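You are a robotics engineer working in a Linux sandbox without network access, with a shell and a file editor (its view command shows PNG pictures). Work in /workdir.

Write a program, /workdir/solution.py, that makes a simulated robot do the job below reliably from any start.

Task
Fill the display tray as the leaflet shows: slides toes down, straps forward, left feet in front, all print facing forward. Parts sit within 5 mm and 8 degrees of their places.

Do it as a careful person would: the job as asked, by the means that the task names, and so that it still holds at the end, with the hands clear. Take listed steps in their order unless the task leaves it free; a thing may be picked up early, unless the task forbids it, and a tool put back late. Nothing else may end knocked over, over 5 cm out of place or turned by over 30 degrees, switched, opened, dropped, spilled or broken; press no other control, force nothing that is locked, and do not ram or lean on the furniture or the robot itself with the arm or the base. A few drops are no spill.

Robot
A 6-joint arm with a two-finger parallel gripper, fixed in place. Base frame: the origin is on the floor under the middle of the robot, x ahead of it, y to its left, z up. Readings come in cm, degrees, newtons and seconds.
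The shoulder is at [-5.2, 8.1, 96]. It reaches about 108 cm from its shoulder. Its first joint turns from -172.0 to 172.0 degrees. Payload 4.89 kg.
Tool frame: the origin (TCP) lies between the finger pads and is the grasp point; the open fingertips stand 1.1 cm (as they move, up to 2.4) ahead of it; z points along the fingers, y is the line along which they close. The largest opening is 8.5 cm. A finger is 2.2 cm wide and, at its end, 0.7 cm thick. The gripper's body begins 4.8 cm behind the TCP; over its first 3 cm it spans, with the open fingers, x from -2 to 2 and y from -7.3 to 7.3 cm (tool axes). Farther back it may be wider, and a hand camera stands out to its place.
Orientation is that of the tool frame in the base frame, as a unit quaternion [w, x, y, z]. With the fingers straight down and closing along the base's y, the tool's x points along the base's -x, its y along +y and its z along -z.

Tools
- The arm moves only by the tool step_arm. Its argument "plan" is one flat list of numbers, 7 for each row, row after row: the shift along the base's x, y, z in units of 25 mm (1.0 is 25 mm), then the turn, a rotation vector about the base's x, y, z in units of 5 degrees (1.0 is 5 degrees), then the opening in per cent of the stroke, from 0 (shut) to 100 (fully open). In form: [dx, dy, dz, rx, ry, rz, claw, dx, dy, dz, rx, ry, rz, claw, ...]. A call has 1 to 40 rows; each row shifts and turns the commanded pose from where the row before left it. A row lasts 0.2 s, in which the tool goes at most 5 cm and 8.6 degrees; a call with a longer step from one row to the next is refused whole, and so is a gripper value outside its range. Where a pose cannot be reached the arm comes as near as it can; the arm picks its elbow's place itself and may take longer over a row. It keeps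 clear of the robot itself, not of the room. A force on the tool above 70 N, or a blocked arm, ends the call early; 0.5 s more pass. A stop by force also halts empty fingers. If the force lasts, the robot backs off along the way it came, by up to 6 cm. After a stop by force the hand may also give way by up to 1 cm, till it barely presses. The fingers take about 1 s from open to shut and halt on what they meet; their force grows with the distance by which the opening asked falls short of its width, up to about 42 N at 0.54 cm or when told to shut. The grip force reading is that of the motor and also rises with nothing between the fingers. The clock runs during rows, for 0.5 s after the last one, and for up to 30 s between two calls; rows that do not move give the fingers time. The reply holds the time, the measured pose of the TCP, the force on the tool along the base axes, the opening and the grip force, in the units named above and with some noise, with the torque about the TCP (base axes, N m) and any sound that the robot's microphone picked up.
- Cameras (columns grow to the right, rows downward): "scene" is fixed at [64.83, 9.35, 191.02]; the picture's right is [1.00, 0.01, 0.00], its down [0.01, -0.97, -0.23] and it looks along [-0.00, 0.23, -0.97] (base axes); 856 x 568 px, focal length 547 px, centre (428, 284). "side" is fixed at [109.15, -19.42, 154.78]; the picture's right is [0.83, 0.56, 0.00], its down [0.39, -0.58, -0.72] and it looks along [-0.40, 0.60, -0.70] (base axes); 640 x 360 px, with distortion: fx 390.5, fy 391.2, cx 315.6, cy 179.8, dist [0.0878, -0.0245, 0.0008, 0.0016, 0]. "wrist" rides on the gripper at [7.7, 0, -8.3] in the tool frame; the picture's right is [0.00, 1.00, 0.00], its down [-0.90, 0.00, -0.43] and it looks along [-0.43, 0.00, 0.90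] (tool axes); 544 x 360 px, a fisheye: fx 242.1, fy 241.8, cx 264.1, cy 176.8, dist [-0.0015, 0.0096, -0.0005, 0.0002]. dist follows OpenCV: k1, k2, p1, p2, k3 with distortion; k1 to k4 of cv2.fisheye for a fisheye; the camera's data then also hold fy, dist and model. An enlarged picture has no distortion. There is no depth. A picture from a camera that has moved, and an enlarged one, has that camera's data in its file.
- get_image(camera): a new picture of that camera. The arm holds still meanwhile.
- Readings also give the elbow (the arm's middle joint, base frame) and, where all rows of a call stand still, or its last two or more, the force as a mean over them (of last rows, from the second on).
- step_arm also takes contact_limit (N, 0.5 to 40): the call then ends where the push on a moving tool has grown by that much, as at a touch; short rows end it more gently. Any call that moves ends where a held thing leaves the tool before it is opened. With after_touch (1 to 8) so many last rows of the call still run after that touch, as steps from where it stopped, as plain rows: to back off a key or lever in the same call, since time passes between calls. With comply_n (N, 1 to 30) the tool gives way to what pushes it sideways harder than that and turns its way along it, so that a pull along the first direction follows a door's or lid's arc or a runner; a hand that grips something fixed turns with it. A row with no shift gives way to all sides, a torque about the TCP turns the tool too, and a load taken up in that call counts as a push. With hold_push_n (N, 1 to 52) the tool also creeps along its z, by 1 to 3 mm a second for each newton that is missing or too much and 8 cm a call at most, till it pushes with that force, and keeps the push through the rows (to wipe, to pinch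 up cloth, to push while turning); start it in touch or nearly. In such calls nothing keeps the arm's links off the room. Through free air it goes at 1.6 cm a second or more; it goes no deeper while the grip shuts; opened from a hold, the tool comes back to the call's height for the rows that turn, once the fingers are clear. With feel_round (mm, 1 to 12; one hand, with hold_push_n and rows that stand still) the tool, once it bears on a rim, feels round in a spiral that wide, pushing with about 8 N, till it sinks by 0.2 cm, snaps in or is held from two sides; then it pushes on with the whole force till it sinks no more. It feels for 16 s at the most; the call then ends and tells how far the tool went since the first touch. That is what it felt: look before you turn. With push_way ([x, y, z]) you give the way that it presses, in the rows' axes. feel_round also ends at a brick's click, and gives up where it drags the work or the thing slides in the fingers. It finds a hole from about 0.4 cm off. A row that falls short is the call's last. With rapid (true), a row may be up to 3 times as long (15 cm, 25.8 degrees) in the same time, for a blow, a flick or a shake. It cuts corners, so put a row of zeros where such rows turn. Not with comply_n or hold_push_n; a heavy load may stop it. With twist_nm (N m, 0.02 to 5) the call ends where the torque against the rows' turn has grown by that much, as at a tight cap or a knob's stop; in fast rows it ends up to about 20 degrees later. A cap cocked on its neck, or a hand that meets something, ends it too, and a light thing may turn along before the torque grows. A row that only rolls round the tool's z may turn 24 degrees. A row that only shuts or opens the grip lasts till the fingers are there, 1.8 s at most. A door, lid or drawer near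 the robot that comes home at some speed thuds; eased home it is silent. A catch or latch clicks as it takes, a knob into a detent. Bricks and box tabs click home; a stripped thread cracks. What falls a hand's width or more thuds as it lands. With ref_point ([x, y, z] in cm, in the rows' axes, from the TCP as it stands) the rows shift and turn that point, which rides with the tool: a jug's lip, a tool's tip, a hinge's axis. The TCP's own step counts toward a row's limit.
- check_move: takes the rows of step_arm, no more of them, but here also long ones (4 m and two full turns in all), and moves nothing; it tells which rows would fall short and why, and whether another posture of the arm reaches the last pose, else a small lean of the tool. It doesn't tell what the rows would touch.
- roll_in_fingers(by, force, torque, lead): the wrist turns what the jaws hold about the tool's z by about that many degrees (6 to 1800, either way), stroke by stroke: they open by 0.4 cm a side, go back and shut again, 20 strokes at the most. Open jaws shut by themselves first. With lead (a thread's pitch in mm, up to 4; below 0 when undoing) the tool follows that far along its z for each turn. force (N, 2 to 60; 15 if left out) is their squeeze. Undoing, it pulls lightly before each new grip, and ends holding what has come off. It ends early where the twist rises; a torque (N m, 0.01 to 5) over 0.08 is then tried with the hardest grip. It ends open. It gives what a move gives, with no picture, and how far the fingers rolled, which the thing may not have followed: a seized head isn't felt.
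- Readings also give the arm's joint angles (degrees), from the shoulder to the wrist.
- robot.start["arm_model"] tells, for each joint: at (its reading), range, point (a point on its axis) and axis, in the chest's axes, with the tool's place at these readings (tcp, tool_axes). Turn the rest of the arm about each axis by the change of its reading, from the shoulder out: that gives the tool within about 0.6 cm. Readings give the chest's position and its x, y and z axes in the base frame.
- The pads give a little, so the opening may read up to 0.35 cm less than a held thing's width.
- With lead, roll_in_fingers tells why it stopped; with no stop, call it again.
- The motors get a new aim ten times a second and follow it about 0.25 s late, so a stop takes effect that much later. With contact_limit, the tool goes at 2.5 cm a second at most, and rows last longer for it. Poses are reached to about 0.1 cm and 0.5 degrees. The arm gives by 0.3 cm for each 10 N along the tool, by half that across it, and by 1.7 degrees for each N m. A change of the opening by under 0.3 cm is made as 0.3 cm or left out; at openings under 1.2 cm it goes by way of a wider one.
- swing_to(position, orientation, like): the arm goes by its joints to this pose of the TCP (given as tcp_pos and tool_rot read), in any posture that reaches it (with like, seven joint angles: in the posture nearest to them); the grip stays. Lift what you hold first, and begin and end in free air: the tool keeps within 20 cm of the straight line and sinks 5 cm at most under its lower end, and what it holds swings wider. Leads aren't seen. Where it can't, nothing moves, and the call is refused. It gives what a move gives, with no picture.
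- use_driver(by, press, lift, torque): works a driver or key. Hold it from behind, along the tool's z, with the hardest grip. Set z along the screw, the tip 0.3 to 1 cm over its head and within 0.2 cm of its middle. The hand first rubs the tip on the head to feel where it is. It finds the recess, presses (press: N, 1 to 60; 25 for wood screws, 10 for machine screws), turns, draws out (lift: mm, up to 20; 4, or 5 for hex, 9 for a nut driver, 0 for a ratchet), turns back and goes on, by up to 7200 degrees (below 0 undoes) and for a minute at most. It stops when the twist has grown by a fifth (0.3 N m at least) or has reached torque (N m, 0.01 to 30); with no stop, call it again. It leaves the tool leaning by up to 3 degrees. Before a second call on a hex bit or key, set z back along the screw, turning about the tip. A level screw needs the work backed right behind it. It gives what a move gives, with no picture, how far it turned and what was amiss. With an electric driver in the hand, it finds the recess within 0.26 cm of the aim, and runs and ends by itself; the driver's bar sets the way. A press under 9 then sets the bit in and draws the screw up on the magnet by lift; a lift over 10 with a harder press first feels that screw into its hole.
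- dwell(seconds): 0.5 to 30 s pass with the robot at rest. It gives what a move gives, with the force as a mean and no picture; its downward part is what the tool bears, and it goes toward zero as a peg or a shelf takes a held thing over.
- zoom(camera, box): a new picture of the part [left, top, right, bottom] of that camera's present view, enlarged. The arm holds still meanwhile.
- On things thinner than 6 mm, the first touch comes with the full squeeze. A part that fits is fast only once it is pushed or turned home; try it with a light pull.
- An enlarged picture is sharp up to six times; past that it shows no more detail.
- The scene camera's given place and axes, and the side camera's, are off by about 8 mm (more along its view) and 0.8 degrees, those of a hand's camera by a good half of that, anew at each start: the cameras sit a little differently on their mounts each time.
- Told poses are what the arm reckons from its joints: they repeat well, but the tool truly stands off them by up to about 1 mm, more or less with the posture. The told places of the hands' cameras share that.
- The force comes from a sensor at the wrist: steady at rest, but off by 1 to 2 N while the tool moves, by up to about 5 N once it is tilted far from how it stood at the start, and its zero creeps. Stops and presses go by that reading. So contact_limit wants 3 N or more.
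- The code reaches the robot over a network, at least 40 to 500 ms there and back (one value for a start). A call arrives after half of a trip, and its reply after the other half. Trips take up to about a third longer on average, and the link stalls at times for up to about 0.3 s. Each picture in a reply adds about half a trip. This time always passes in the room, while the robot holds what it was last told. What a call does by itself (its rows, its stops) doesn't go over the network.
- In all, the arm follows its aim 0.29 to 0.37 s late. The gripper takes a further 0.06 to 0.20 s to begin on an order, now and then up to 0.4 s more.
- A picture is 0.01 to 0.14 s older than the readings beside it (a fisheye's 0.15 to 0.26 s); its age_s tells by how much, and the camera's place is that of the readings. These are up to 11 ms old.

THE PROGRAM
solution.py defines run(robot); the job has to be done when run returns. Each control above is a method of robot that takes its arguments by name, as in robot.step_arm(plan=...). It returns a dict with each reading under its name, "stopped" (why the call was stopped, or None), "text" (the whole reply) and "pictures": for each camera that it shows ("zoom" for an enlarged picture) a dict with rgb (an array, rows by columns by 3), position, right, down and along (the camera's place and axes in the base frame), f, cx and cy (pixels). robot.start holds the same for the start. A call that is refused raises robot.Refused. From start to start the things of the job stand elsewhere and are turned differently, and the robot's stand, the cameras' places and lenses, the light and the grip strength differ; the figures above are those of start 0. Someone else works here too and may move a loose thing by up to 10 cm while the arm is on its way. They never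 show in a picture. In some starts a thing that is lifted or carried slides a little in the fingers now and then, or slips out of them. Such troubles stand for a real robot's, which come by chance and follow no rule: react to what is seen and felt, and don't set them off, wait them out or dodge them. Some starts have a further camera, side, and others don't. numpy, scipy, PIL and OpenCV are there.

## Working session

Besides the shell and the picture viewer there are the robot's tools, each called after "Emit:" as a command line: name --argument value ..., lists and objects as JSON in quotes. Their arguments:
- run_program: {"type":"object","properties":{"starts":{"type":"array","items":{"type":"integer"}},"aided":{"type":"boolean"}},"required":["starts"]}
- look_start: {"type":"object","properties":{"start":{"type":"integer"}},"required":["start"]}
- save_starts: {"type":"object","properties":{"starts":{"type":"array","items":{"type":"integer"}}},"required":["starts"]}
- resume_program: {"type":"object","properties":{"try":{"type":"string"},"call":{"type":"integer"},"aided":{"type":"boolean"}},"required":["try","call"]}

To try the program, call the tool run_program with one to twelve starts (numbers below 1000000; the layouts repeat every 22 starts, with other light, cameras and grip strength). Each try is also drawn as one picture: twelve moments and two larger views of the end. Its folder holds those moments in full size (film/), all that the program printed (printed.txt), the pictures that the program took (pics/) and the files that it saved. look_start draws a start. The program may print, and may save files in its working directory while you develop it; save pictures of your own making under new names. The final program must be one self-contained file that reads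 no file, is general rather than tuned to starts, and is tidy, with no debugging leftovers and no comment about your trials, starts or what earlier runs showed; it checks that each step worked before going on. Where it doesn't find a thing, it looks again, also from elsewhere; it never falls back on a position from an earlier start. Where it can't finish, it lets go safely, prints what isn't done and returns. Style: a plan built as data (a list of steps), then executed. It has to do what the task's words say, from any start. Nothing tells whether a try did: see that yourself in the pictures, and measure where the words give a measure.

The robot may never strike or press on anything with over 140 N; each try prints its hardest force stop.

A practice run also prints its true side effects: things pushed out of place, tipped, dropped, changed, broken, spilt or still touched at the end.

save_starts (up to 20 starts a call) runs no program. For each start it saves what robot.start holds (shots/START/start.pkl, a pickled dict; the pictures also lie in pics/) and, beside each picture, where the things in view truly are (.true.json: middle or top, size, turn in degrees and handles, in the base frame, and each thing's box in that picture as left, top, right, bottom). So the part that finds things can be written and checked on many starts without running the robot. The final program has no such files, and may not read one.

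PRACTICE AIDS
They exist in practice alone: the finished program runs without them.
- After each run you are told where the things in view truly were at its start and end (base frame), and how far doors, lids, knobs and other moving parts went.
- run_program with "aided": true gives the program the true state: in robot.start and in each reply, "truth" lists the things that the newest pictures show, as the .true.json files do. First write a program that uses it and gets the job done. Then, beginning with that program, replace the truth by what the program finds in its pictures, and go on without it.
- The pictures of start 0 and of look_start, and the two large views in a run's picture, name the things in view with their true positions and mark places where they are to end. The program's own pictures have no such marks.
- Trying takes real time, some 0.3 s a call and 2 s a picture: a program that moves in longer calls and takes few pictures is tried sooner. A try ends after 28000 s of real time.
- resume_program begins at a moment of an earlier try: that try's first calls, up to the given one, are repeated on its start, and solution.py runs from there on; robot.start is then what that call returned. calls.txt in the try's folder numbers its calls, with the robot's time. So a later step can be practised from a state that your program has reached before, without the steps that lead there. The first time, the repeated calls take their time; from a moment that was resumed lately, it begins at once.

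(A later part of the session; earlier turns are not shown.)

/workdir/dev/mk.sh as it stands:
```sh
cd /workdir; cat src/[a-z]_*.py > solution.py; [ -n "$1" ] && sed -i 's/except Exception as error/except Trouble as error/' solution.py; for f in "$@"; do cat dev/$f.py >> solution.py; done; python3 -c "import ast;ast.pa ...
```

```bash
cd /workdir && cat src/b_vision.py
```

```text
# --------------------------------------------------------------------------------------- vision

# Limits of sqrt(red) - sqrt(green) and of sqrt(blue) - sqrt(green), with the wood as white balance.
COLOURS = {
    "blue": [(-9, -0.4, 0.6, 9)], "pink": [(1.3, 4.0, -0.6, 1.05)], "green": [(-9, -0.2, -9, -1.1)],
    "orange": [(2.15, 4.4, -9, -1.8), (0.6, 4.4, -9, -2.85)], "purple": [(0.25, 2.1, 1.05, 9)],
    "red": [(3.7, 12, -2.3, 1.0)], "wood": [(0.65, 2.35, -2.9, -0.95)], "grey": [(-0.45, 0.95, -1.2, 0.45)],
}
WOOD_TINT = np.array([0.27, 0.0, -0.40])         # log of red, green and blue over green


@dataclass
class Camera:
    """What is learnt about a camera: the error of its mount, and its white balance."""
    error: np.ndarray = field(default_factory=lambda: np.zeros(6))
    gain: np.ndarray = field(default_factory=lambda: np.ones(3, np.float32))

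    def balance(self, views):
        pixels = np.log(np.vstack([view.rgb[::3, ::3].reshape(-1, 3) for view in views]) + 4)
        tint = pixels - pixels[:, [1]]
        wood = tint[np.all(abs(tint - WOOD_TINT) < (0.2, 1, 0.22), axis=1)]
        if len(wood) > 500:
            self.gain = np.exp(WOOD_TINT - np.median(wood, axis=0)).astype(np.float32)


class View:
    """An undistorted picture with its camera's pose. A picture from the hand also has the tool's."""

    def __init__(self, picture, camera, tool=None, gap=None):
        self.rgb = cv2.GaussianBlur(picture["rgb"].astype(np.float32), (0, 0), 0.7)
        self.focal, self.centre = picture["f"], np.array([picture["cx"], picture["cy"]]) - 0.5
        axes = Rotation.from_matrix(np.array([picture[k] for k in ("right", "down", "along")]).T).as_matrix()
        self.told = frame(picture["position"] if tool is None else apply(tool, CAMERA), axes)
        self.camera, self.tool, self._channels = camera, tool, {}
        self.free = np.ones(self.rgb.shape[:2], np.uint8)
        if tool is not None:
            self._mask_hand(gap)

    @property
    def pose(self):
        return self.told @ nudge(self.camera.error)

    def pixels(self, local):
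        """Where points, given in the camera's frame, lie in the picture."""
        return self.focal * local[..., :2] / np.maximum(local[..., 2:], 0.5) + self.centre

    def _mask_hand(self, gap):
        tip, pad = fingertip(gap), gap / 2
        finger = [corners((-1.1, pad, tip - 3.8), (1.1, pad + 0.9, tip)),
                  np.vstack([corners((-1.4, pad + 0.2, tip - 3.2), (1.4, pad + 1.7, tip - 3.2)),
                             corners((-2, min(pad, 1), -6), (2, 6.6, -6))])]
        for part in finger + [part * (1, -1, 1) for part in finger] + [corners((-3, -4.5, -8), (3, 4.5, -4.4))]:
            shape = self.pixels(apply(inv(self.pose) @ self.tool, part))
            cv2.fillConvexPoly(self.free, cv2.convexHull(np.round(shape).astype(np.int32)), 0)

    def channel(self, name):
        """A picture of one quality: how well a colour is met, brightness, thin bright lines or all hues."""
        if name not in self._channels:
            root = np.sqrt(self.rgb * self.camera.gain)
            red, green, blue = np.moveaxis(root, 2, 0)
            if name in COLOURS:
                a, b = red - green, blue - green
                inside = [np.min([a - a0, a1 - a, b - b0, b1 - b], axis=0) for a0, a1, b0, b1 in COLOURS[name]]
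                image = np.clip(0.5 + np.max(inside, axis=0) / 0.7, 0, 1)
            elif name == "bright":
                image = root.mean(2) / 1.5
            elif name == "rim":
                image = np.maximum(blue - 0.7 * red, 1.5) / 1.2
            elif name == "line":
                size = 2 * int(0.5 * self.focal / (at(self.pose)[2] - TABLE - 8)) + 3
                hill = cv2.morphologyEx(self.channel("bright"), cv2.MORPH_TOPHAT, np.ones((size, size)))
                image = np.tanh(2.5 * hill) * self.channel("wood")
            elif name == "plain":
                lines = self.line_distances.min(0)
                image = self.channel("wood") * np.clip(lines / 6, 0, 1)
            else:
                image = np.dstack([root.mean(2) / 1.5, (red - green) / 1.5, (blue - green) / 1.5])
            self._channels[name] = np.ascontiguousarray(image, np.float32)
        return self._channels[name]

    @cached_property
    def line_distances(self):
        """For each of eight directions, the pixels' distance from the nearest straight edge that runs that way."""
        bright, _, blue = np.moveaxis(self.channel("hues"), 2, 0)
        finder = cv2.createLineSegmentDetector(cv2.LSD_REFINE_NONE, 0.7, 0.6, 1.1)
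        found = [finder.detect(np.clip(image, 0, 255).astype(np.uint8))[0] for image in (24 * bright, 150 + 50 * blue)]
        sheets = np.ones((8, *bright.shape), np.uint8)
        for start, end in (line.reshape(2, 2) for lines in found if lines is not None for line in lines):
            if norm(end - start) > 12:
                for k in (-0.5, 0.5):
                    cv2.line(sheets[round(bearing(end - start) / 22.5 + k) % 8], *np.int32(np.round([start, end])), 0)
        return np.array([cv2.distanceTransform(sheet, cv2.DIST_L2, 3) for sheet in sheets])

    def flattened(self, image, plane, half, step):
        """The image laid onto a plane, as a square map round the plane's origin, with rows along y."""
        local = inv(self.pose) @ plane @ shift(-half * step, -half * step)
        lens = np.array([[self.focal, 0, self.centre[0]], [0, self.focal, self.centre[1]], [0, 0, 1]])
        mapping = lens @ np.c_[local[:3, :2] * step, at(local)]
        size = 2 * half + 1
        flat = cv2.warpPerspective(image, mapping, (size, size), flags=cv2.INTER_LINEAR | cv2.WARP_INVERSE_MAP)
        return flat * (np.add.outer(np.arange(size) * mapping[2, 1], np.arange(size) * mapping[2, 0]) > -mapping[2, 2])


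def plan_view(views, name, plane, half, step):
    """The mean of the views' channel on a plane, and how many of them show each spot."""
    total = sum(view.flattened(view.channel(name) * view.free, plane, half, step) for view in views)
    count = sum(view.flattened(view.free.astype(np.float32), plane, half, step) for view in views)
    return total / np.maximum(count, 1), count


def scan(views, pattern, centre, radius, yaws, step, count=1):
    """The best (score, pose) on the table for a pattern of level patches.

    A patch is (channel, height, x0, x1, y0, y1, weight), and adds its weighted mean to the score.
    """
    inner = int(radius / step)
    half = inner + int(max(np.hypot(max(map(abs, p[2:4])), max(map(abs, p[4:6]))) for p in pattern) / step) + 2
    maps = {key: plan_view(views, key[0], shift(centre[0], centre[1], TABLE + key[1]), half, step)[0]
            for key in {patch[:2] for patch in pattern}}
    found = []
    for yaw in yaws:
        spin = cv2.getRotationMatrix2D((half, half), float(yaw), 1)
        sums = {key: cv2.integral(cv2.warpAffine(image, spin, image.shape), sdepth=cv2.CV_32F)
                for key, image in maps.items()}
        score = np.zeros((2 * inner + 1,) * 2, np.float32)
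        for patch in pattern:
            x0, x1, y0, y1 = (half - inner + round(v / step) + k for v, k in zip(patch[2:6], (0, 1, 0, 1)))
            a, b, c, d = (sums[patch[:2]][y:y + len(score), x:x + len(score)] for y in (y0, y1) for x in (x0, x1))
            score += (d - b - c + a) * (patch[6] / ((x1 - x0) * (y1 - y0)))
        for _ in range(count):
            _, best, _, spot = cv2.minMaxLoc(score)
            offset = (np.array(spot) - inner) * step
            found.append((best, shift(centre[0], centre[1], TABLE) @ turn(Z, yaw) @ shift(*offset)))
            cv2.circle(score, spot, int(3 / step), -9, -1)
    kept = []
    for best, pose in sorted(found, key=lambda item: -item[0]):
        if all(norm(at(pose) - at(other)) > 3 for _, other in kept):
            kept.append((best, pose))
    return kept[:count]


def edge(start, end, out, step=0.4):
    """Marks along a straight edge: rows of a point, the edge's way and the way out of the thing."""
    start, end = np.array(start, float), np.array(end, float)
    count = max(2, round(norm(end - start) / step))
    points = start + (np.arange(count)[:, None] + 0.5) / count * (end - start)
    return np.c_[points, np.tile(np.r_[unit(end - start), out], (count, 1))]


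def strip(start, end, across, width=0.3, step=0.4):
    """Marks along both sides of a narrow face."""
    return np.vstack([edge(start + side * across * width / 2, end + side * across * width / 2, side * across, step)
                      for side in (-1, 1)])


def outline(parts, eye, step=0.3):
    """Marks along the outline of a union of convex parts, as seen from eye."""
    ahead = unit(np.vstack(parts).mean(0) - eye)
    first = unit(np.cross(ahead, np.eye(3)[np.argmin(abs(ahead))]))
    axes = np.c_[first, np.cross(ahead, first), ahead]

    def flat(points):
        local = (points - eye) @ axes
        return local[:, :2] / np.maximum(local[:, 2:], 0.5)

    rings = [part[cv2.convexHull(flat(part).astype(np.float32), returnPoints=False)[:, 0]] for part in parts]
    marks = []
    for ring in rings:
        sides = np.roll(ring, -1, 0) - ring
        ends = np.cumsum(norm(np.cross(sides, unit(ring - eye)), axis=1))
        starts, along = np.r_[0, ends[:-1]], np.arange(step / 2, ends[-1], step)
        k = np.searchsorted(ends, along)
        points = ring[k] + sides[k] * ((along - starts[k]) / (ends[k] - starts[k]))[:, None]
        out = unit(np.cross(sides[k], points - eye))
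        probes, clear = flat(points + 0.05 * out), np.ones(len(k), bool)
        for other in rings:
            shape = flat(other)
            way, offset = np.roll(shape, -1, 0) - shape, probes[:, None] - shape
            clear &= np.any(way[:, 0] * offset[..., 1] - way[:, 1] * offset[..., 0] < 0, axis=1)
        marks.append(np.c_[points, unit(sides[k]), out][clear])
    return np.vstack(marks)


def free_share(eye, points, boxes):
    """How far along the way from eye to each point the first box is met; 1 where none is."""
    share = np.ones(len(points))
    for pose, low, high in boxes:
        start, end = apply(inv(pose), eye), apply(inv(pose), points)
        times = (np.array([low, high])[:, None] - start) / (end - start + 1e-9)
        enter, leave = np.maximum(times.min(0).max(1), 0), times.max(0).min(1)
        share = np.where(enter < leave, np.minimum(share, enter), share)
    return share


def unhidden(cues, boxes):
    """The cues without the marks that lie behind boxes, which are given in the same frame."""
    return lambda eye: [(name, marks[free_share(eye, marks[:, :3], boxes) == 1]) for name, marks in cues(eye)]


def find_edges(view, name, local, marks, reach):
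    """Look across each mark for a drop of the channel (for "hues": any change) within reach.

    Returns, for the marks in sight, their points, the edges' pixels, the normals, the pixels per cm
    and whether an edge was found.
    """
    points = apply(local, marks[:, :3])
    spot = view.pixels(points)
    way = unit(view.pixels(points + 0.02 * marks[:, 3:6] @ local[:3, :3].T) - spot)
    normal = way[:, ::-1] * (-1, 1)
    outer = view.pixels(points + 0.02 * marks[:, 6:9] @ local[:3, :3].T) - spot
    normal *= np.where(np.sum(outer * normal, axis=1, keepdims=True) < 0, -1, 1)
    shown = (points[:, 2] > 3) & (map_coordinates(view.free, spot[:, ::-1].T, order=0) > 0)
    points, spot, way, normal = points[shown], spot[shown], way[shown], normal[shown]
    scale = view.focal / points[:, 2]
    if not len(points):
        return marks[shown, :3], spot, normal, scale, scale > 0
    ticks = np.arange(-12, 13)
    pitch = np.maximum(reach * scale, 2.5) / 9
    lines = (spot[:, None] + (pitch[:, None] * ticks)[..., None] * normal[:, None]).astype(np.float32)
    profile = sum(cv2.remap(view.channel(name), lines + np.float32(k * way[:, None]), None, cv2.INTER_LINEAR,
                            borderMode=cv2.BORDER_REPLICATE) for k in (-2, -1, 0, 1, 2)) / 5
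    drop = profile[:, :-4] - profile[:, 4:]
    drop = norm(drop, axis=2) if drop.ndim == 3 else drop
    peak = (drop[:, 1:-1] >= drop[:, :-2]) & (drop[:, 1:-1] > drop[:, 2:])
    k = np.argmax(np.sqrt(np.maximum(drop[:, 1:-1], 0)) * peak * np.exp(-0.5 * (ticks[3:-3] / 8) ** 2), axis=1)
    before, top, after = (drop[np.arange(len(k)), k + j] for j in range(3))
    offset = ticks[3:-3][k] + np.clip(0.5 * (before - after) / np.minimum(before - 2 * top + after, -1e-6), -1, 1)
    found = peak[np.arange(len(k)), k] & (top > 0.1)
    return marks[shown, :3], spot + (offset * pitch)[:, None] * normal, normal, scale, found


def adjust(views, cues, placing, spread, reaches):
    """Vary numbers, from 0 and within their spread, till a model's edges lie on those in the views.

    placing(numbers, view) gives the model's pose in the camera's frame, and cues(eye) its pairs of
    channel and marks. Returns the numbers, and the share of the marks that then lie on an edge.
    """
    spread = np.array(spread, float)
    numbers, loose = np.zeros(len(spread)), np.flatnonzero(spread)
    for reach in reaches:
        groups = []
        for view in views:
            local = placing(numbers, view)
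            rows = [find_edges(view, name, local, marks, reach) for name, marks in cues(at(inv(local)))]
            groups.append([np.concatenate(column) for column in zip(*rows)])
        scale, found = (np.concatenate([group[k] for group in groups]) for k in (3, 4))

        def misses(values):
            return np.concatenate([np.sum((view.pixels(apply(placing(values, view), points)) - edges) * normal, axis=1)
                                   for view, (points, edges, normal, _, _) in zip(views, groups)])

        miss = misses(numbers)
        slope = np.array([(misses(numbers + 1e-3 * np.eye(len(spread))[k]) - miss) / 1e-3 for k in loose]).T
        width, change = np.maximum(0.45 * reach * scale, 1.0), np.zeros(len(loose))
        for _ in range(4):
            weight = found / (1 + ((miss + slope @ change) / width) ** 2) ** 2 / (2 * width) ** 2
            stiffness = slope.T @ (slope * weight[:, None]) + np.diag(spread[loose] ** -2)
            change = -np.linalg.solve(stiffness, slope.T @ (weight * miss) + numbers[loose] / spread[loose] ** 2)
        numbers[loose] += change
    close = found & (abs(miss + slope @ change) < np.maximum(0.08 * scale, 1.0))
    return numbers, close.sum() / max(len(close), 30)


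def fit(views, cues, pose, spread, reaches=(0.8, 0.5, 0.3, 0.2, 0.12, 0.12), held=False):
    """Refine the pose of a thing, in the room or (held) in the tool's frame. Also gives the share that fits."""
    start = {view: inv(view.pose) @ (view.tool @ pose if held else pose) for view in views}
    numbers, share = adjust(views, cues, lambda values, view: start[view] @ nudge(values), spread, reaches)
    return pose @ nudge(numbers), share


def share_of(result):
    return result[1]


@dataclass
class Appearance:
    """What a thing looks like, however it lies.

    A patch is a channel and the points that have it. A coloured thing has patches on it and, as others,
    patches beside it. A card has patches on its front, others on its back, and marks along its edges.
    """
    patches: list
    others: list
    marks: np.ndarray = None


class Hunt:
    """Finds a thing that may lie in any pose, by scoring random poses and varying the best ones further."""

    # poses kept, rounds, cm and degrees of change, pixels by which edges may be off
    STAGES = ((2500, 10, 2.0, 16, 11), (800, 25, 1.2, 10, 7), (250, 50, 0.7, 6, 4), (80, 80, 0.35, 3, 2.5))

    def __init__(self, appearance, views, boxes, decoys):
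        """Nothing is sought behind the boxes, nor in line with the decoys, which are boxes too."""
        self.appearance, self.views, self.depths = appearance, views, []
        self.body = np.vstack([points for _, points in appearance.patches])
        self.random = np.random.default_rng(0)
        for view in views:
            rows, columns = view.free.shape
            rays = (grid(range(1, rows, 3), range(1, columns, 3))[:, ::-1] - view.centre) / view.focal
            eye, far = at(view.pose), apply(view.pose, 100 * np.c_[rays, np.ones(len(rays))])
            depth = 100 * free_share(eye, far, boxes) * (free_share(eye, far, decoys) == 1)
            depth = cv2.resize(depth.reshape((rows + 1) // 3, -1), (columns, rows), interpolation=cv2.INTER_NEAREST)
            self.depths.append(np.pad((depth * view.free)[1:-1, 1:-1], 1))

    def evidence(self, view, depth, poses, slack):
        """How much one view speaks for each pose. Hidden points add nothing."""
        local, thing = (inv(view.pose) @ poses).astype(np.float32), self.appearance

        def project(points):
            points = points.astype(np.float32) @ local[:, :3, :3].transpose(0, 2, 1) + local[:, None, :3, 3]
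            spot = view.pixels(points)
            column, row = np.moveaxis(np.clip(spot + 0.5, 0, np.array(depth.shape[::-1]) - 1).astype(int), 2, 0)
            return spot, (row, column), points[..., 2] < depth[row, column] + 0.7

        def area(patches, usual):
            return np.hstack([(view.channel(name)[index] - usual) * shown
                              for name, points in patches for _, index, shown in [project(points)]]).mean(1)

        if thing.marks is None:
            return area(thing.patches, 0.4) - 0.6 * area(thing.others, 0)
        facing = np.sum(local[:, :3, 1] * unit(local[:, :3, 3]), axis=1)
        face = np.where(facing > 0, area(thing.patches, 0.9), area(thing.others, 0.9))
        spot, (row, column), shown = project(thing.marks[:, :3])
        way = project(thing.marks[:, :3] + thing.marks[:, 3:6])[0] - spot
        sheet = np.round(bearing(np.moveaxis(way, 2, 0)) / 22.5).astype(int) % 8
        near = 1 / (1 + (view.line_distances[sheet, row, column] / slack) ** 2)
        edges = np.mean((near - 0.3) * shown * np.minimum(norm(way, axis=2) / 5, 1), axis=1)
        return edges + face * np.minimum(2 * abs(facing), 0.8)

    def score(self, poses, slack=2.5):
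        return np.mean([self.evidence(*pair, poses, slack) for pair in zip(self.views, self.depths)], axis=0)

    def varied(self, poses, reach, angle):
        """Each pose shifted and turned about its middle at random, and kept over the table."""
        change = self.random.normal(size=(len(poses), 6)) * self.random.uniform(0.1, 1, (len(poses), 6))
        poses, middle = poses.copy(), self.body.mean(0)
        places = poses[:, :3, :3] @ middle + poses[:, :3, 3] + reach * change[:, :3]
        poses[:, :3, :3] = poses[:, :3, :3] @ Rotation.from_rotvec(angle * change[:, 3:], degrees=True).as_matrix()
        poses[:, :3, 3] = places - poses[:, :3, :3] @ middle
        poses[:, 2, 3] = np.maximum(poses[:, 2, 3], TABLE - (poses[:, 2, :3] @ self.body.T).min(1))
        return poses

    def best(self, seeds, count):
        """The best poses that differ from each other, starting near the seeds and far round them."""
        seeds = np.array(seeds)[np.arange(15000) % len(seeds)]
        poses = np.vstack([self.varied(seeds, *spread) for spread in ((2, 15), (6, 60), (10, 150), (16, 150))])
        scores = np.hstack([self.score(batch, 12) for batch in np.split(poses, 20)])
        for keep, rounds, reach, angle, slack in self.STAGES:
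            poses = poses[np.argsort(-scores)[:keep]]
            scores = self.score(poses, slack)
            for _ in range(rounds):
                trials = self.varied(poses, reach, angle)
                gains = self.score(trials, slack) - scores
                poses[gains > 0], scores = trials[gains > 0], scores + np.maximum(gains, 0)
        found = []
        for pose in poses[np.argsort(-scores)]:
            if all(abs(apply(pose, self.body) - apply(other, self.body)).max() > 2 for other in found):
                found.append(pose)
        return found[:count]
```

```bash
cd /workdir && sh dev/mk.sh wrap
```

```text
(no output)
```

Emit:
run_program --starts '[117,120,122,115,137,138,139,140,141,142]' --aided true

```text
start 117: the program ran to its end; ended at 1325 s after 601 calls; force stops 0; side effects: none; picture: runs/046_start117/film.png
truly, at the start (base frame, cm): display tray middle [64.5, 63.9, 79.6], turned -48.0 degrees; long divider middle [55.8, 55.0, 79.2], turned -56.0 degrees; short divider middle [83.1, 27.5, 79.2], turned 44.0 degrees; short divider middle [85.5, 25.0, 79.2], turned 44.0 degrees; short divider middle [88.0, 22.5, 79.2], turned 44.0 degrees; pink left-foot toddler slide middle [38.2, 65.7, 76.4], turned -44.0 degrees; pink right-foot toddler slide middle [90.7, 41.9, 76.4], turned 116.0 degrees; pink size clip middle [48.9, 50.0, 77.1], turned -48.0 degrees; green left-foot toddler slide middle [67.7, 40.0, 76.4], turned -47.0 degrees; green right-foot toddler slide middle [54.1, 90.6, 76.4], turned -22.0 degrees; green size clip middle [41.6, 58.2, 77.1], turned -48.0 degrees; orange left-foot toddler slide middle [37.9, 93.0, 76.4], turned 159.0 degrees; orange right-foot toddler slide middle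 [81.4, 50.9, 76.4], turned -47.0 degrees; orange size clip middle [52.6, 45.9, 77.1], turned -48.0 degrees; purple left-foot toddler slide middle [74.6, 30.2, 76.4], turned 144.0 degrees; purple right-foot toddler slide middle [35.7, 75.8, 76.4], turned -44.0 degrees
truly, at the end (base frame, cm): display tray middle [61.2, 59.9, 79.6], turned -49.0 degrees; long divider middle [61.0, 59.6, 79.1], turned -49.0 degrees; short divider middle [56.6, 64.7, 79.1], turned 40.0 degrees; short divider middle [61.0, 59.6, 79.1], turned 39.0 degrees; short divider middle [65.5, 54.5, 79.1], turned 41.0 degrees; pink left-foot toddler slide middle [52.3, 65.7, 81.9], turned 131.0 degrees; pink right-foot toddler slide middle [56.6, 69.2, 81.9], turned 131.0 degrees; pink size clip middle [50.1, 63.6, 83.0], turned -49.0 degrees; green left-foot toddler slide middle [56.8, 60.6, 81.9], turned 131.0 degrees; green right-foot toddler slide middle [61.1, 64.1, 81.9], turned 131.0 degrees; green size clip middle [54.5, 58.5, 83.0], turned -49.0 degrees; orange left-foot toddler slide middle [61.1, 55.7, 81.9], turned 131.0 degrees; orange right-foot toddler slide middle [65.5, 59.1, 81.9], turned 131.0 degrees; orange size clip middle [58.9, 53.5, 83.0], turned -49.0 degrees; purple left-foot toddler slide middle [65.7, 50.4, 81.9], turned 131.0 degrees; purple right-foot toddler slide middle [70.1, 53.9, 81.9], turned 131.0 degrees
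The tray is filled.

start 120: the program ran to its end; ended at 1126 s after 508 calls; force stops 0; side effects: none; picture: runs/046_start120/film.png
truly, at the start (base frame, cm): display tray middle [47.3, 68.4, 79.6], turned -44.0 degrees; long divider middle [37.5, 58.7, 79.2], turned -42.0 degrees; short divider middle [72.6, 36.1, 79.2], turned 44.0 degrees; short divider middle [75.1, 33.5, 79.2], turned 44.0 degrees; short divider middle [77.5, 31.0, 79.2], turned 44.0 degrees; pink left-foot toddler slide middle [22.7, 72.1, 76.4], turned -47.0 degrees; pink right-foot toddler slide middle [72.3, 48.8, 76.4], turned 152.0 degrees; pink size clip middle [32.5, 50.7, 77.1], turned -48.0 degrees; green left-foot toddler slide middle [50.9, 42.4, 76.4], turned -49.0 degrees; green right-foot toddler slide middle [34.5, 90.3, 76.4], turned -5.0 degrees; green size clip middle [25.1, 58.8, 77.1], turned -48.0 degrees; orange left-foot toddler slide middle [18.2, 94.0, 76.4], turned 132.0 degrees; orange right-foot toddler slide middle [63.9, 56.5, 76.4], turned -37.0 degrees; orange size clip middle [36.2, 46.6, 77.1], turned -48.0 degrees; purple left-foot toddler slide middle [60.6, 35.0, 76.4], turned 131.0 degrees; purple right-foot toddler slide middle [17.2, 78.1, 76.4], turned -49.0 degrees
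truly, at the end (base frame, cm): display tray middle [47.6, 68.7, 79.6], turned -45.0 degrees; long divider middle [47.4, 68.4, 79.1], turned -45.0 degrees; short divider middle [42.6, 73.3, 79.1], turned 45.0 degrees; short divider middle [47.4, 68.4, 79.1], turned 45.0 degrees; short divider middle [52.2, 63.6, 79.1], turned 45.0 degrees; pink left-foot toddler slide middle [38.3, 73.9, 81.9], turned 135.0 degrees; pink right-foot toddler slide middle [42.3, 77.7, 81.9], turned 135.0 degrees; pink size clip middle [36.2, 71.6, 83.0], turned -45.0 degrees; green left-foot toddler slide middle [43.2, 69.0, 81.9], turned 135.0 degrees; green right-foot toddler slide middle [47.2, 72.9, 81.9], turned 135.0 degrees; green size clip middle [41.0, 66.9, 83.0], turned -45.0 degrees; orange left-foot toddler slide middle [47.9, 64.3, 81.9], turned 135.0 degrees; orange right-foot toddler slide middle [52.0, 68.1, 81.9], turned 135.0 degrees; orange size clip middle [45.8, 62.0, 83.0], turned -45.0 degrees; purple left-foot toddler slide middle [52.7, 59.6, 81.9], turned 135.0 degrees; purple right-foot toddler slide middle [56.7, 63.4, 81.9], turned 135.0 degrees
The tray is filled.

start 122: the program ran to its end; ended at 1372 s after 684 calls; force stops 0; side effects: none; picture: runs/046_start122/film.png
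truly, at the start (base frame, cm): display tray middle [44.4, 64.8, 79.6], turned -44.0 degrees; long divider middle [37.5, 56.9, 79.2], turned -43.0 degrees; short divider middle [69.0, 34.1, 79.2], turned 43.0 degrees; short divider middle [71.4, 31.5, 79.2], turned 43.0 degrees; short divider middle [73.8, 28.9, 79.2], turned 43.0 degrees; pink left-foot toddler slide middle [22.3, 71.0, 76.4], turned -42.0 degrees; pink right-foot toddler slide middle [72.9, 47.8, 76.4], turned 135.0 degrees; pink size clip middle [31.6, 52.6, 77.1], turned -47.0 degrees; green left-foot toddler slide middle [50.0, 43.1, 76.4], turned -44.0 degrees; green right-foot toddler slide middle [28.6, 90.2, 76.4], turned -40.0 degrees; green size clip middle [24.1, 60.6, 77.1], turned -47.0 degrees; orange left-foot toddler slide middle [17.2, 95.5, 76.4], turned 119.0 degrees; orange right-foot toddler slide middle [63.9, 55.9, 76.4], turned -53.0 degrees; orange size clip middle [35.3, 48.5, 77.1], turned -47.0 degrees; purple left-foot toddler slide middle [56.6, 36.0, 76.4], turned 130.0 degrees; purple right-foot toddler slide middle [16.1, 76.7, 76.4], turned -42.0 degrees
truly, at the end (base frame, cm): display tray middle [43.9, 65.1, 79.6], turned -43.0 degrees; long divider middle [43.7, 64.8, 79.1], turned -43.0 degrees; short divider middle [38.8, 69.5, 79.1], turned 46.0 degrees; short divider middle [43.7, 64.9, 79.1], turned 47.0 degrees; short divider middle [48.6, 60.2, 79.1], turned 47.0 degrees; pink left-foot toddler slide middle [34.5, 70.0, 81.9], turned 137.0 degrees; pink right-foot toddler slide middle [38.4, 73.8, 81.8], turned 137.0 degrees; pink size clip middle [32.5, 67.7, 83.0], turned -43.0 degrees; green left-foot toddler slide middle [39.4, 65.4, 81.9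], turned 137.0 degrees; green right-foot toddler slide middle [43.3, 69.1, 81.8], turned 137.0 degrees; green size clip middle [37.3, 63.1, 83.0], turned -43.0 degrees; orange left-foot toddler slide middle [44.2, 60.8, 81.9], turned 137.0 degrees; orange right-foot toddler slide middle [48.2, 64.7, 81.9], turned 137.0 degrees; orange size clip middle [42.2, 58.5, 83.0], turned -43.0 degrees; purple left-foot toddler slide middle [49.2, 56.1, 81.9], turned 137.0 degrees; purple right-foot toddler slide middle [53.2, 59.9, 81.9], turned 136.0 degrees
The tray is filled.

start 115: the program ran to its end; ended at 706 s after 392 calls; force stops 0; side effects: none; picture: runs/046_start115/film.png
truly, at the start (base frame, cm): display tray middle [47.8, 54.5, 79.6], turned -47.0 degrees; long divider middle [39.9, 46.5, 79.2], turned -51.0 degrees; short divider middle [74.1, 25.0, 79.2], turned 18.0 degrees; short divider middle [75.2, 21.7, 79.2], turned 18.0 degrees; short divider middle [76.3, 18.4, 79.2], turned 18.0 degrees; pink left-foot toddler slide middle [26.1, 60.7, 76.4], turned -44.0 degrees; pink right-foot toddler slide middle [73.4, 37.7, 76.4], turned 134.0 degrees; pink size clip middle [35.5, 41.6, 77.1], turned -44.0 degrees; green left-foot toddler slide middle [54.4, 31.8, 76.4], turned -49.0 degrees; green right-foot toddler slide middle [38.7, 80.9, 76.4], turned -36.0 degrees; green size clip middle [27.6, 49.3, 77.1], turned -44.0 degrees; orange left-foot toddler slide middle [17.6, 78.5, 76.4], turned 138.0 degrees; orange right-foot toddler slide middle [65.9, 44.0, 76.4], turned -48.0 degrees; orange size clip middle [39.4, 37.8, 77.1], turned -44.0 degrees; purple left-foot toddler slide middle [60.8, 25.1, 76.4], turned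 140.0 degrees; purple right-foot toddler slide middle [18.6, 64.5, 76.4], turned -47.0 degrees
truly, at the end (base frame, cm): display tray middle [48.9, 55.7, 80.1], turned -51.0 degrees; long divider middle [55.5, 68.5, 77.3], turned 38.0 degrees; short divider middle [74.1, 25.0, 79.2], turned 18.0 degrees; short divider middle [75.2, 21.7, 79.2], turned 18.0 degrees; short divider middle [76.3, 18.4, 79.2], turned 18.0 degrees; pink left-foot toddler slide middle [26.1, 60.7, 76.4], turned -44.0 degrees; pink right-foot toddler slide middle [73.4, 37.7, 76.4], turned 134.0 degrees; pink size clip middle [35.5, 41.6, 77.1], turned -44.0 degrees; green left-foot toddler slide middle [54.4, 31.8, 76.4], turned -49.0 degrees; green right-foot toddler slide middle [38.7, 80.9, 76.4], turned -36.0 degrees; green size clip middle [27.6, 49.3, 77.1], turned -44.0 degrees; orange left-foot toddler slide middle [17.6, 78.5, 76.4], turned 138.0 degrees; orange right-foot toddler slide middle [65.9, 44.0, 76.4], turned -48.0 degrees; orange size clip middle [39.4, 37.8, 77.1], turned -44.0 degrees; purple left-foot toddler slide middle [60.8, 25.1, 76.4], turned 140.0 degrees; purple right-foot toddler slide middle [18.6, 64.5, 76.4], turned -47.0 degrees
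Stopped (long divider: the tray is not to be found). Not done: long divider, tray within reach, short dividers, right feet in the back row, left feet in the front row, size clips, header, star, look over the tray, put right what has shifted.

start 137: the program ran to its end; ended at 1224 s after 555 calls; force stops 0; side effects: none; picture: runs/046_start137/film.png
truly, at the start (base frame, cm): display tray middle [47.7, 54.5, 79.6], turned -47.0 degrees; long divider middle [39.9, 46.5, 79.2], turned -51.0 degrees; short divider middle [74.1, 25.0, 79.2], turned 18.0 degrees; short divider middle [75.2, 21.7, 79.2], turned 18.0 degrees; short divider middle [76.3, 18.4, 79.2], turned 18.0 degrees; pink left-foot toddler slide middle [26.1, 60.7, 76.4], turned -44.0 degrees; pink right-foot toddler slide middle [73.4, 37.7, 76.4], turned 134.0 degrees; pink size clip middle [35.5, 41.6, 77.1], turned -44.0 degrees; green left-foot toddler slide middle [54.4, 31.8, 76.4], turned -49.0 degrees; green right-foot toddler slide middle [38.6, 80.9, 76.4], turned -36.0 degrees; green size clip middle [27.6, 49.3, 77.1], turned -44.0 degrees; orange left-foot toddler slide middle [17.6, 78.5, 76.4], turned 139.0 degrees; orange right-foot toddler slide middle [65.9, 44.0, 76.4], turned -48.0 degrees; orange size clip middle [39.4, 37.8, 77.1], turned -44.0 degrees; purple left-foot toddler slide middle [60.8, 25.2, 76.4], turned 140.0 degrees; purple right-foot toddler slide middle [18.6, 64.5, 76.4], turned -47.0 degrees
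truly, at the end (base frame, cm): display tray middle [48.4, 55.2, 79.6], turned -48.0 degrees; long divider middle [48.2, 55.0, 79.1], turned -48.0 degrees; short divider middle [43.6, 60.1, 79.1], turned 42.0 degrees; short divider middle [48.1, 55.1, 79.1], turned 42.0 degrees; short divider middle [52.7, 50.0, 79.1], turned 42.0 degrees; pink left-foot toddler slide middle [39.5, 60.8, 81.9], turned 132.0 degrees; pink right-foot toddler slide middle [43.6, 64.6, 81.9], turned 132.0 degrees; pink size clip middle [37.2, 58.8, 83.0], turned -48.0 degrees; green left-foot toddler slide middle [44.0, 55.8, 81.9], turned 132.0 degrees; green right-foot toddler slide middle [48.2, 59.5, 81.9], turned 132.0 degrees; green size clip middle [41.7, 53.8, 83.0], turned -48.0 degrees; orange left-foot toddler slide middle [48.2, 50.9, 81.8], turned 132.0 degrees; orange right-foot toddler slide middle [52.6, 54.5, 81.9], turned 132.0 degrees; orange size clip middle [46.3, 48.8, 83.0], turned -48.0 degrees; purple left-foot toddler slide middle [52.9, 45.9, 81.9], turned 132.0 degrees; purple right-foot toddler slide middle [57.2, 49.4, 81.9], turned 132.0 degrees
The tray is filled.

start 138: the program ran to its end; ended at 1955 s after 773 calls; force stops 0; side effects: show orange left on the floor; picture: runs/046_start138/film.png
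truly, at the start (base frame, cm): display tray middle [57.3, 70.9, 79.6], turned -51.0 degrees; long divider middle [46.5, 60.2, 79.2], turned -49.0 degrees; short divider middle [75.0, 33.6, 79.2], turned 24.0 degrees; short divider middle [76.4, 30.4, 79.2], turned 24.0 degrees; short divider middle [77.9, 27.2, 79.2], turned 24.0 degrees; pink left-foot toddler slide middle [34.2, 74.6, 76.4], turned -45.0 degrees; pink right-foot toddler slide middle [82.7, 50.0, 76.4], turned 130.0 degrees; pink size clip middle [43.0, 53.6, 77.1], turned -45.0 degrees; green left-foot toddler slide middle [61.5, 46.0, 76.4], turned -49.0 degrees; green right-foot toddler slide middle [42.4, 93.8, 76.4], turned -62.0 degrees; green size clip middle [35.2, 61.4, 77.1], turned -45.0 degrees; orange left-foot toddler slide middle [20.8, 90.1, 76.4], turned 118.0 degrees; orange right-foot toddler slide middle [75.4, 57.4, 76.4], turned -26.0 degrees; orange size clip middle [46.9, 49.7, 77.1], turned -45.0 degrees; purple left-foot toddler slide middle [66.3, 38.7, 76.4], turned 137.0 degrees; purple right-foot toddler slide middle [27.3, 80.9, 76.4], turned -45.0 degrees
truly, at the end (base frame, cm): display tray middle [53.6, 65.6, 79.6], turned -52.0 degrees; long divider middle [53.4, 65.5, 79.2], turned -52.0 degrees; short divider middle [49.2, 70.8, 79.1], turned 39.0 degrees; short divider middle [53.4, 65.4, 79.1], turned 38.0 degrees; short divider middle [57.5, 60.1, 79.1], turned 39.0 degrees; pink left-foot toddler slide middle [44.9, 71.6, 81.8], turned 129.0 degrees; pink right-foot toddler slide middle [49.5, 75.2, 81.9], turned 128.0 degrees; pink size clip middle [43.0, 53.6, 77.1], turned -45.0 degrees; green left-foot toddler slide middle [61.5, 46.0, 76.4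], turned -49.0 degrees; green right-foot toddler slide middle [53.6, 70.0, 81.9], turned 128.0 degrees; green size clip middle [35.2, 61.4, 77.1], turned -45.0 degrees; orange left-foot toddler slide middle [-10.1, 60.8, 2.4], turned -30.0 degrees; orange right-foot toddler slide middle [57.9, 64.5, 81.9], turned 128.0 degrees; orange size clip middle [46.9, 49.7, 77.1], turned -45.0 degrees; purple left-foot toddler slide middle [66.3, 38.7, 76.4], turned 137.0 degrees; purple right-foot toddler slide middle [62.1, 59.0, 81.8], turned 128.0 degrees
Stopped (orange left slide: it is not to be found). Not done: left feet in the front row, size clips, header, star, look over the tray, put right what has shifted.

start 139: the program ran to its end; ended at 1336 s after 618 calls; force stops 0; side effects: none; picture: runs/046_start139/film.png
truly, at the start (base frame, cm): display tray middle [64.5, 63.9, 79.6], turned -48.0 degrees; long divider middle [55.8, 55.0, 79.2], turned -56.0 degrees; short divider middle [83.1, 27.5, 79.2], turned 44.0 degrees; short divider middle [85.5, 25.0, 79.2], turned 44.0 degrees; short divider middle [88.0, 22.5, 79.2], turned 44.0 degrees; pink left-foot toddler slide middle [38.2, 65.7, 76.4], turned -44.0 degrees; pink right-foot toddler slide middle [90.7, 41.9, 76.4], turned 116.0 degrees; pink size clip middle [48.9, 50.0, 77.1], turned -48.0 degrees; green left-foot toddler slide middle [67.7, 40.0, 76.4], turned -47.0 degrees; green right-foot toddler slide middle [54.1, 90.6, 76.4], turned -22.0 degrees; green size clip middle [41.6, 58.2, 77.1], turned -48.0 degrees; orange left-foot toddler slide middle [37.9, 93.0, 76.4], turned 159.0 degrees; orange right-foot toddler slide middle [81.4, 50.9, 76.4], turned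 -47.0 degrees; orange size clip middle [52.6, 45.9, 77.1], turned -48.0 degrees; purple left-foot toddler slide middle [74.6, 30.2, 76.4], turned 144.0 degrees; purple right-foot toddler slide middle [35.7, 75.8, 76.4], turned -44.0 degrees
truly, at the end (base frame, cm): display tray middle [59.8, 60.3, 79.6], turned -50.0 degrees; long divider middle [59.6, 60.1, 79.1], turned -50.0 degrees; short divider middle [55.2, 65.3, 79.1], turned 40.0 degrees; short divider middle [59.6, 60.0, 79.1], turned 40.0 degrees; short divider middle [64.0, 54.8, 79.1], turned 40.0 degrees; pink left-foot toddler slide middle [51.1, 66.3, 81.9], turned 130.0 degrees; pink right-foot toddler slide middle [55.5, 69.6, 81.9], turned 130.0 degrees; pink size clip middle [48.8, 64.2, 83.0], turned -50.0 degrees; green left-foot toddler slide middle [55.5, 61.0, 81.9], turned 130.0 degrees; green right-foot toddler slide middle [59.8, 64.4, 81.8], turned 130.0 degrees; green size clip middle [53.2, 59.0, 83.0], turned -50.0 degrees; orange left-foot toddler slide middle [59.8, 55.7, 81.9], turned 130.0 degrees; orange right-foot toddler slide middle [63.8, 59.0, 81.9], turned 130.0 degrees; orange size clip middle [57.4, 53.9, 83.0], turned -50.0 degrees; purple left-foot toddler slide middle [64.0, 50.7, 81.8], turned 130.0 degrees; purple right-foot toddler slide middle [68.5, 54.1, 81.9], turned 130.0 degrees
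The tray is filled.

start 140: the program ran to its end; ended at 1178 s after 487 calls; force stops 0; side effects: none; picture: runs/046_start140/film.png
truly, at the start (base frame, cm): display tray middle [42.6, 63.0, 79.6], turned -56.0 degrees; long divider middle [34.6, 52.7, 79.2], turned -41.0 degrees; short divider middle [76.1, 39.2, 79.2], turned 25.0 degrees; short divider middle [77.6, 36.1, 79.2], turned 25.0 degrees; short divider middle [79.1, 32.9, 79.2], turned 25.0 degrees; pink left-foot toddler slide middle [18.2, 66.6, 76.4], turned -41.0 degrees; pink right-foot toddler slide middle [66.9, 44.5, 76.4], turned 141.0 degrees; pink size clip middle [28.7, 49.2, 77.1], turned -48.0 degrees; green left-foot toddler slide middle [48.0, 39.1, 76.4], turned -49.0 degrees; green right-foot toddler slide middle [35.1, 87.3, 76.4], turned -57.0 degrees; green size clip middle [21.4, 57.4, 77.1], turned -48.0 degrees; orange left-foot toddler slide middle [11.4, 91.1, 76.4], turned 146.0 degrees; orange right-foot toddler slide middle [62.6, 53.5, 76.4], turned -45.0 degrees; orange size clip middle [32.3, 45.1, 77.1], turned -48.0 degrees; purple left-foot toddler slide middle [55.1, 28.7, 76.4], turned 147.0 degrees; purple right-foot toddler slide middle [16.5, 78.0, 76.4], turned -48.0 degrees
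truly, at the end (base frame, cm): display tray middle [43.4, 63.6, 79.6], turned -57.0 degrees; long divider middle [43.1, 63.5, 79.1], turned -57.0 degrees; short divider middle [39.4, 69.1, 79.1], turned 33.0 degrees; short divider middle [43.1, 63.5, 79.1], turned 33.0 degrees; short divider middle [46.9, 57.8, 79.1], turned 33.0 degrees; pink left-foot toddler slide middle [35.3, 70.6, 81.9], turned 123.0 degrees; pink right-foot toddler slide middle [40.0, 73.6, 81.9], turned 123.0 degrees; pink size clip middle [32.9, 68.8, 83.0], turned -57.0 degrees; green left-foot toddler slide middle [38.9, 65.0, 81.8], turned 123.0 degrees; green right-foot toddler slide middle [43.8, 67.9, 81.9], turned 123.0 degrees; green size clip middle [36.7, 63.0, 83.0], turned -57.0 degrees; orange left-foot toddler slide middle [42.7, 59.4, 81.9], turned 123.0 degrees; orange right-foot toddler slide middle [47.4, 62.2, 81.9], turned 123.0 degrees; orange size clip middle [40.3, 57.6, 83.0], turned -57.0 degrees; purple left-foot toddler slide middle [46.6, 53.6, 81.9], turned 123.0 degrees; purple right-foot toddler slide middle [51.2, 56.5, 81.9], turned 123.0 degrees
The tray is filled.

start 141: the program ran to its end; ended at 1350 s after 562 calls; force stops 0; side effects: none; picture: runs/046_start141/film.png
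truly, at the start (base frame, cm): display tray middle [57.5, 55.3, 79.6], turned -40.0 degrees; long divider middle [46.5, 46.9, 79.2], turned -38.0 degrees; short divider middle [76.4, 18.9, 79.2], turned 17.0 degrees; short divider middle [77.4, 15.6, 79.2], turned 17.0 degrees; short divider middle [78.4, 12.2, 79.2], turned 17.0 degrees; pink left-foot toddler slide middle [33.1, 60.5, 76.4], turned -51.0 degrees; pink right-foot toddler slide middle [81.4, 36.8, 76.4], turned 126.0 degrees; pink size clip middle [41.7, 41.3, 77.1], turned -45.0 degrees; green left-foot toddler slide middle [61.7, 31.5, 76.4], turned -48.0 degrees; green right-foot toddler slide middle [52.3, 84.0, 76.4], turned -28.0 degrees; green size clip middle [34.0, 49.1, 77.1], turned -45.0 degrees; orange left-foot toddler slide middle [28.0, 85.6, 76.4], turned 148.0 degrees; orange right-foot toddler slide middle [74.3, 45.1, 76.4], turned -43.0 degrees; orange size clip middle [45.6, 37.4, 77.1], turned -45.0 degrees; purple left-foot toddler slide middle [67.9, 25.5, 76.4], turned 139.0 degrees; purple right-foot toddler slide middle [32.4, 72.6, 76.4], turned -41.0 degrees
truly, at the end (base frame, cm): display tray middle [57.9, 55.8, 79.6], turned -41.0 degrees; long divider middle [57.7, 55.6, 79.1], turned -41.0 degrees; short divider middle [52.6, 60.0, 79.1], turned 52.0 degrees; short divider middle [57.7, 55.6, 79.1], turned 50.0 degrees; short divider middle [62.9, 51.1, 79.1], turned 49.0 degrees; pink left-foot toddler slide middle [48.2, 60.2, 81.8], turned 139.0 degrees; pink right-foot toddler slide middle [51.9, 64.5, 81.9], turned 139.0 degrees; pink size clip middle [46.3, 57.9, 83.0], turned -41.0 degrees; green left-foot toddler slide middle [53.4, 55.9, 81.9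], turned 139.0 degrees; green right-foot toddler slide middle [57.1, 59.8, 81.8], turned 140.0 degrees; green size clip middle [51.5, 53.4, 83.0], turned -41.0 degrees; orange left-foot toddler slide middle [58.9, 51.1, 81.9], turned 139.0 degrees; orange right-foot toddler slide middle [62.2, 55.5, 81.9], turned 141.0 degrees; orange size clip middle [56.7, 49.0, 83.0], turned -41.0 degrees; purple left-foot toddler slide middle [63.7, 47.0, 81.9], turned 139.0 degrees; purple right-foot toddler slide middle [67.5, 51.0, 81.9], turned 139.0 degrees
The tray is filled.

start 142: the program ran to its end; ended at 1340 s after 553 calls; force stops 0; side effects: none; picture: runs/046_start142/film.png
truly, at the start (base frame, cm): display tray middle [47.4, 68.4, 79.6], turned -44.0 degrees; long divider middle [37.5, 58.6, 79.2], turned -42.0 degrees; short divider middle [72.7, 36.1, 79.2], turned 44.0 degrees; short divider middle [75.1, 33.5, 79.2], turned 44.0 degrees; short divider middle [77.5, 31.0, 79.2], turned 44.0 degrees; pink left-foot toddler slide middle [22.7, 72.0, 76.4], turned -47.0 degrees; pink right-foot toddler slide middle [72.3, 48.8, 76.4], turned 152.0 degrees; pink size clip middle [32.5, 50.7, 77.1], turned -48.0 degrees; green left-foot toddler slide middle [50.9, 42.4, 76.4], turned -49.0 degrees; green right-foot toddler slide middle [34.5, 90.3, 76.4], turned -5.0 degrees; green size clip middle [25.1, 58.8, 77.1], turned -48.0 degrees; orange left-foot toddler slide middle [18.2, 94.0, 76.4], turned 132.0 degrees; orange right-foot toddler slide middle [63.9, 56.5, 76.4], turned -37.0 degrees; orange size clip middle [36.2, 46.6, 77.1], turned -48.0 degrees; purple left-foot toddler slide middle [60.6, 35.0, 76.4], turned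 131.0 degrees; purple right-foot toddler slide middle [17.2, 78.1, 76.4], turned -49.0 degrees
truly, at the end (base frame, cm): display tray middle [47.7, 68.9, 79.6], turned -45.0 degrees; long divider middle [47.4, 68.8, 79.1], turned -45.0 degrees; short divider middle [42.6, 73.5, 79.1], turned 45.0 degrees; short divider middle [47.4, 68.8, 79.1], turned 45.0 degrees; short divider middle [52.2, 63.9, 79.1], turned 45.0 degrees; pink left-foot toddler slide middle [38.5, 74.1, 81.9], turned 135.0 degrees; pink right-foot toddler slide middle [42.4, 78.0, 81.9], turned 135.0 degrees; pink size clip middle [36.3, 72.0, 83.0], turned -45.0 degrees; green left-foot toddler slide middle [43.2, 69.2, 81.9], turned 136.0 degrees; green right-foot toddler slide middle [47.2, 73.1, 81.9], turned 135.0 degrees; green size clip middle [41.1, 67.0, 83.0], turned -45.0 degrees; orange left-foot toddler slide middle [47.8, 64.7, 81.9], turned 135.0 degrees; orange right-foot toddler slide middle [52.0, 68.4, 81.9], turned 135.0 degrees; orange size clip middle [45.9, 62.3, 83.0], turned -45.0 degrees; purple left-foot toddler slide middle [52.8, 59.7, 81.9], turned 135.0 degrees; purple right-foot toddler slide middle [56.7, 63.6, 81.9], turned 135.0 degrees
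The tray is filled.
```

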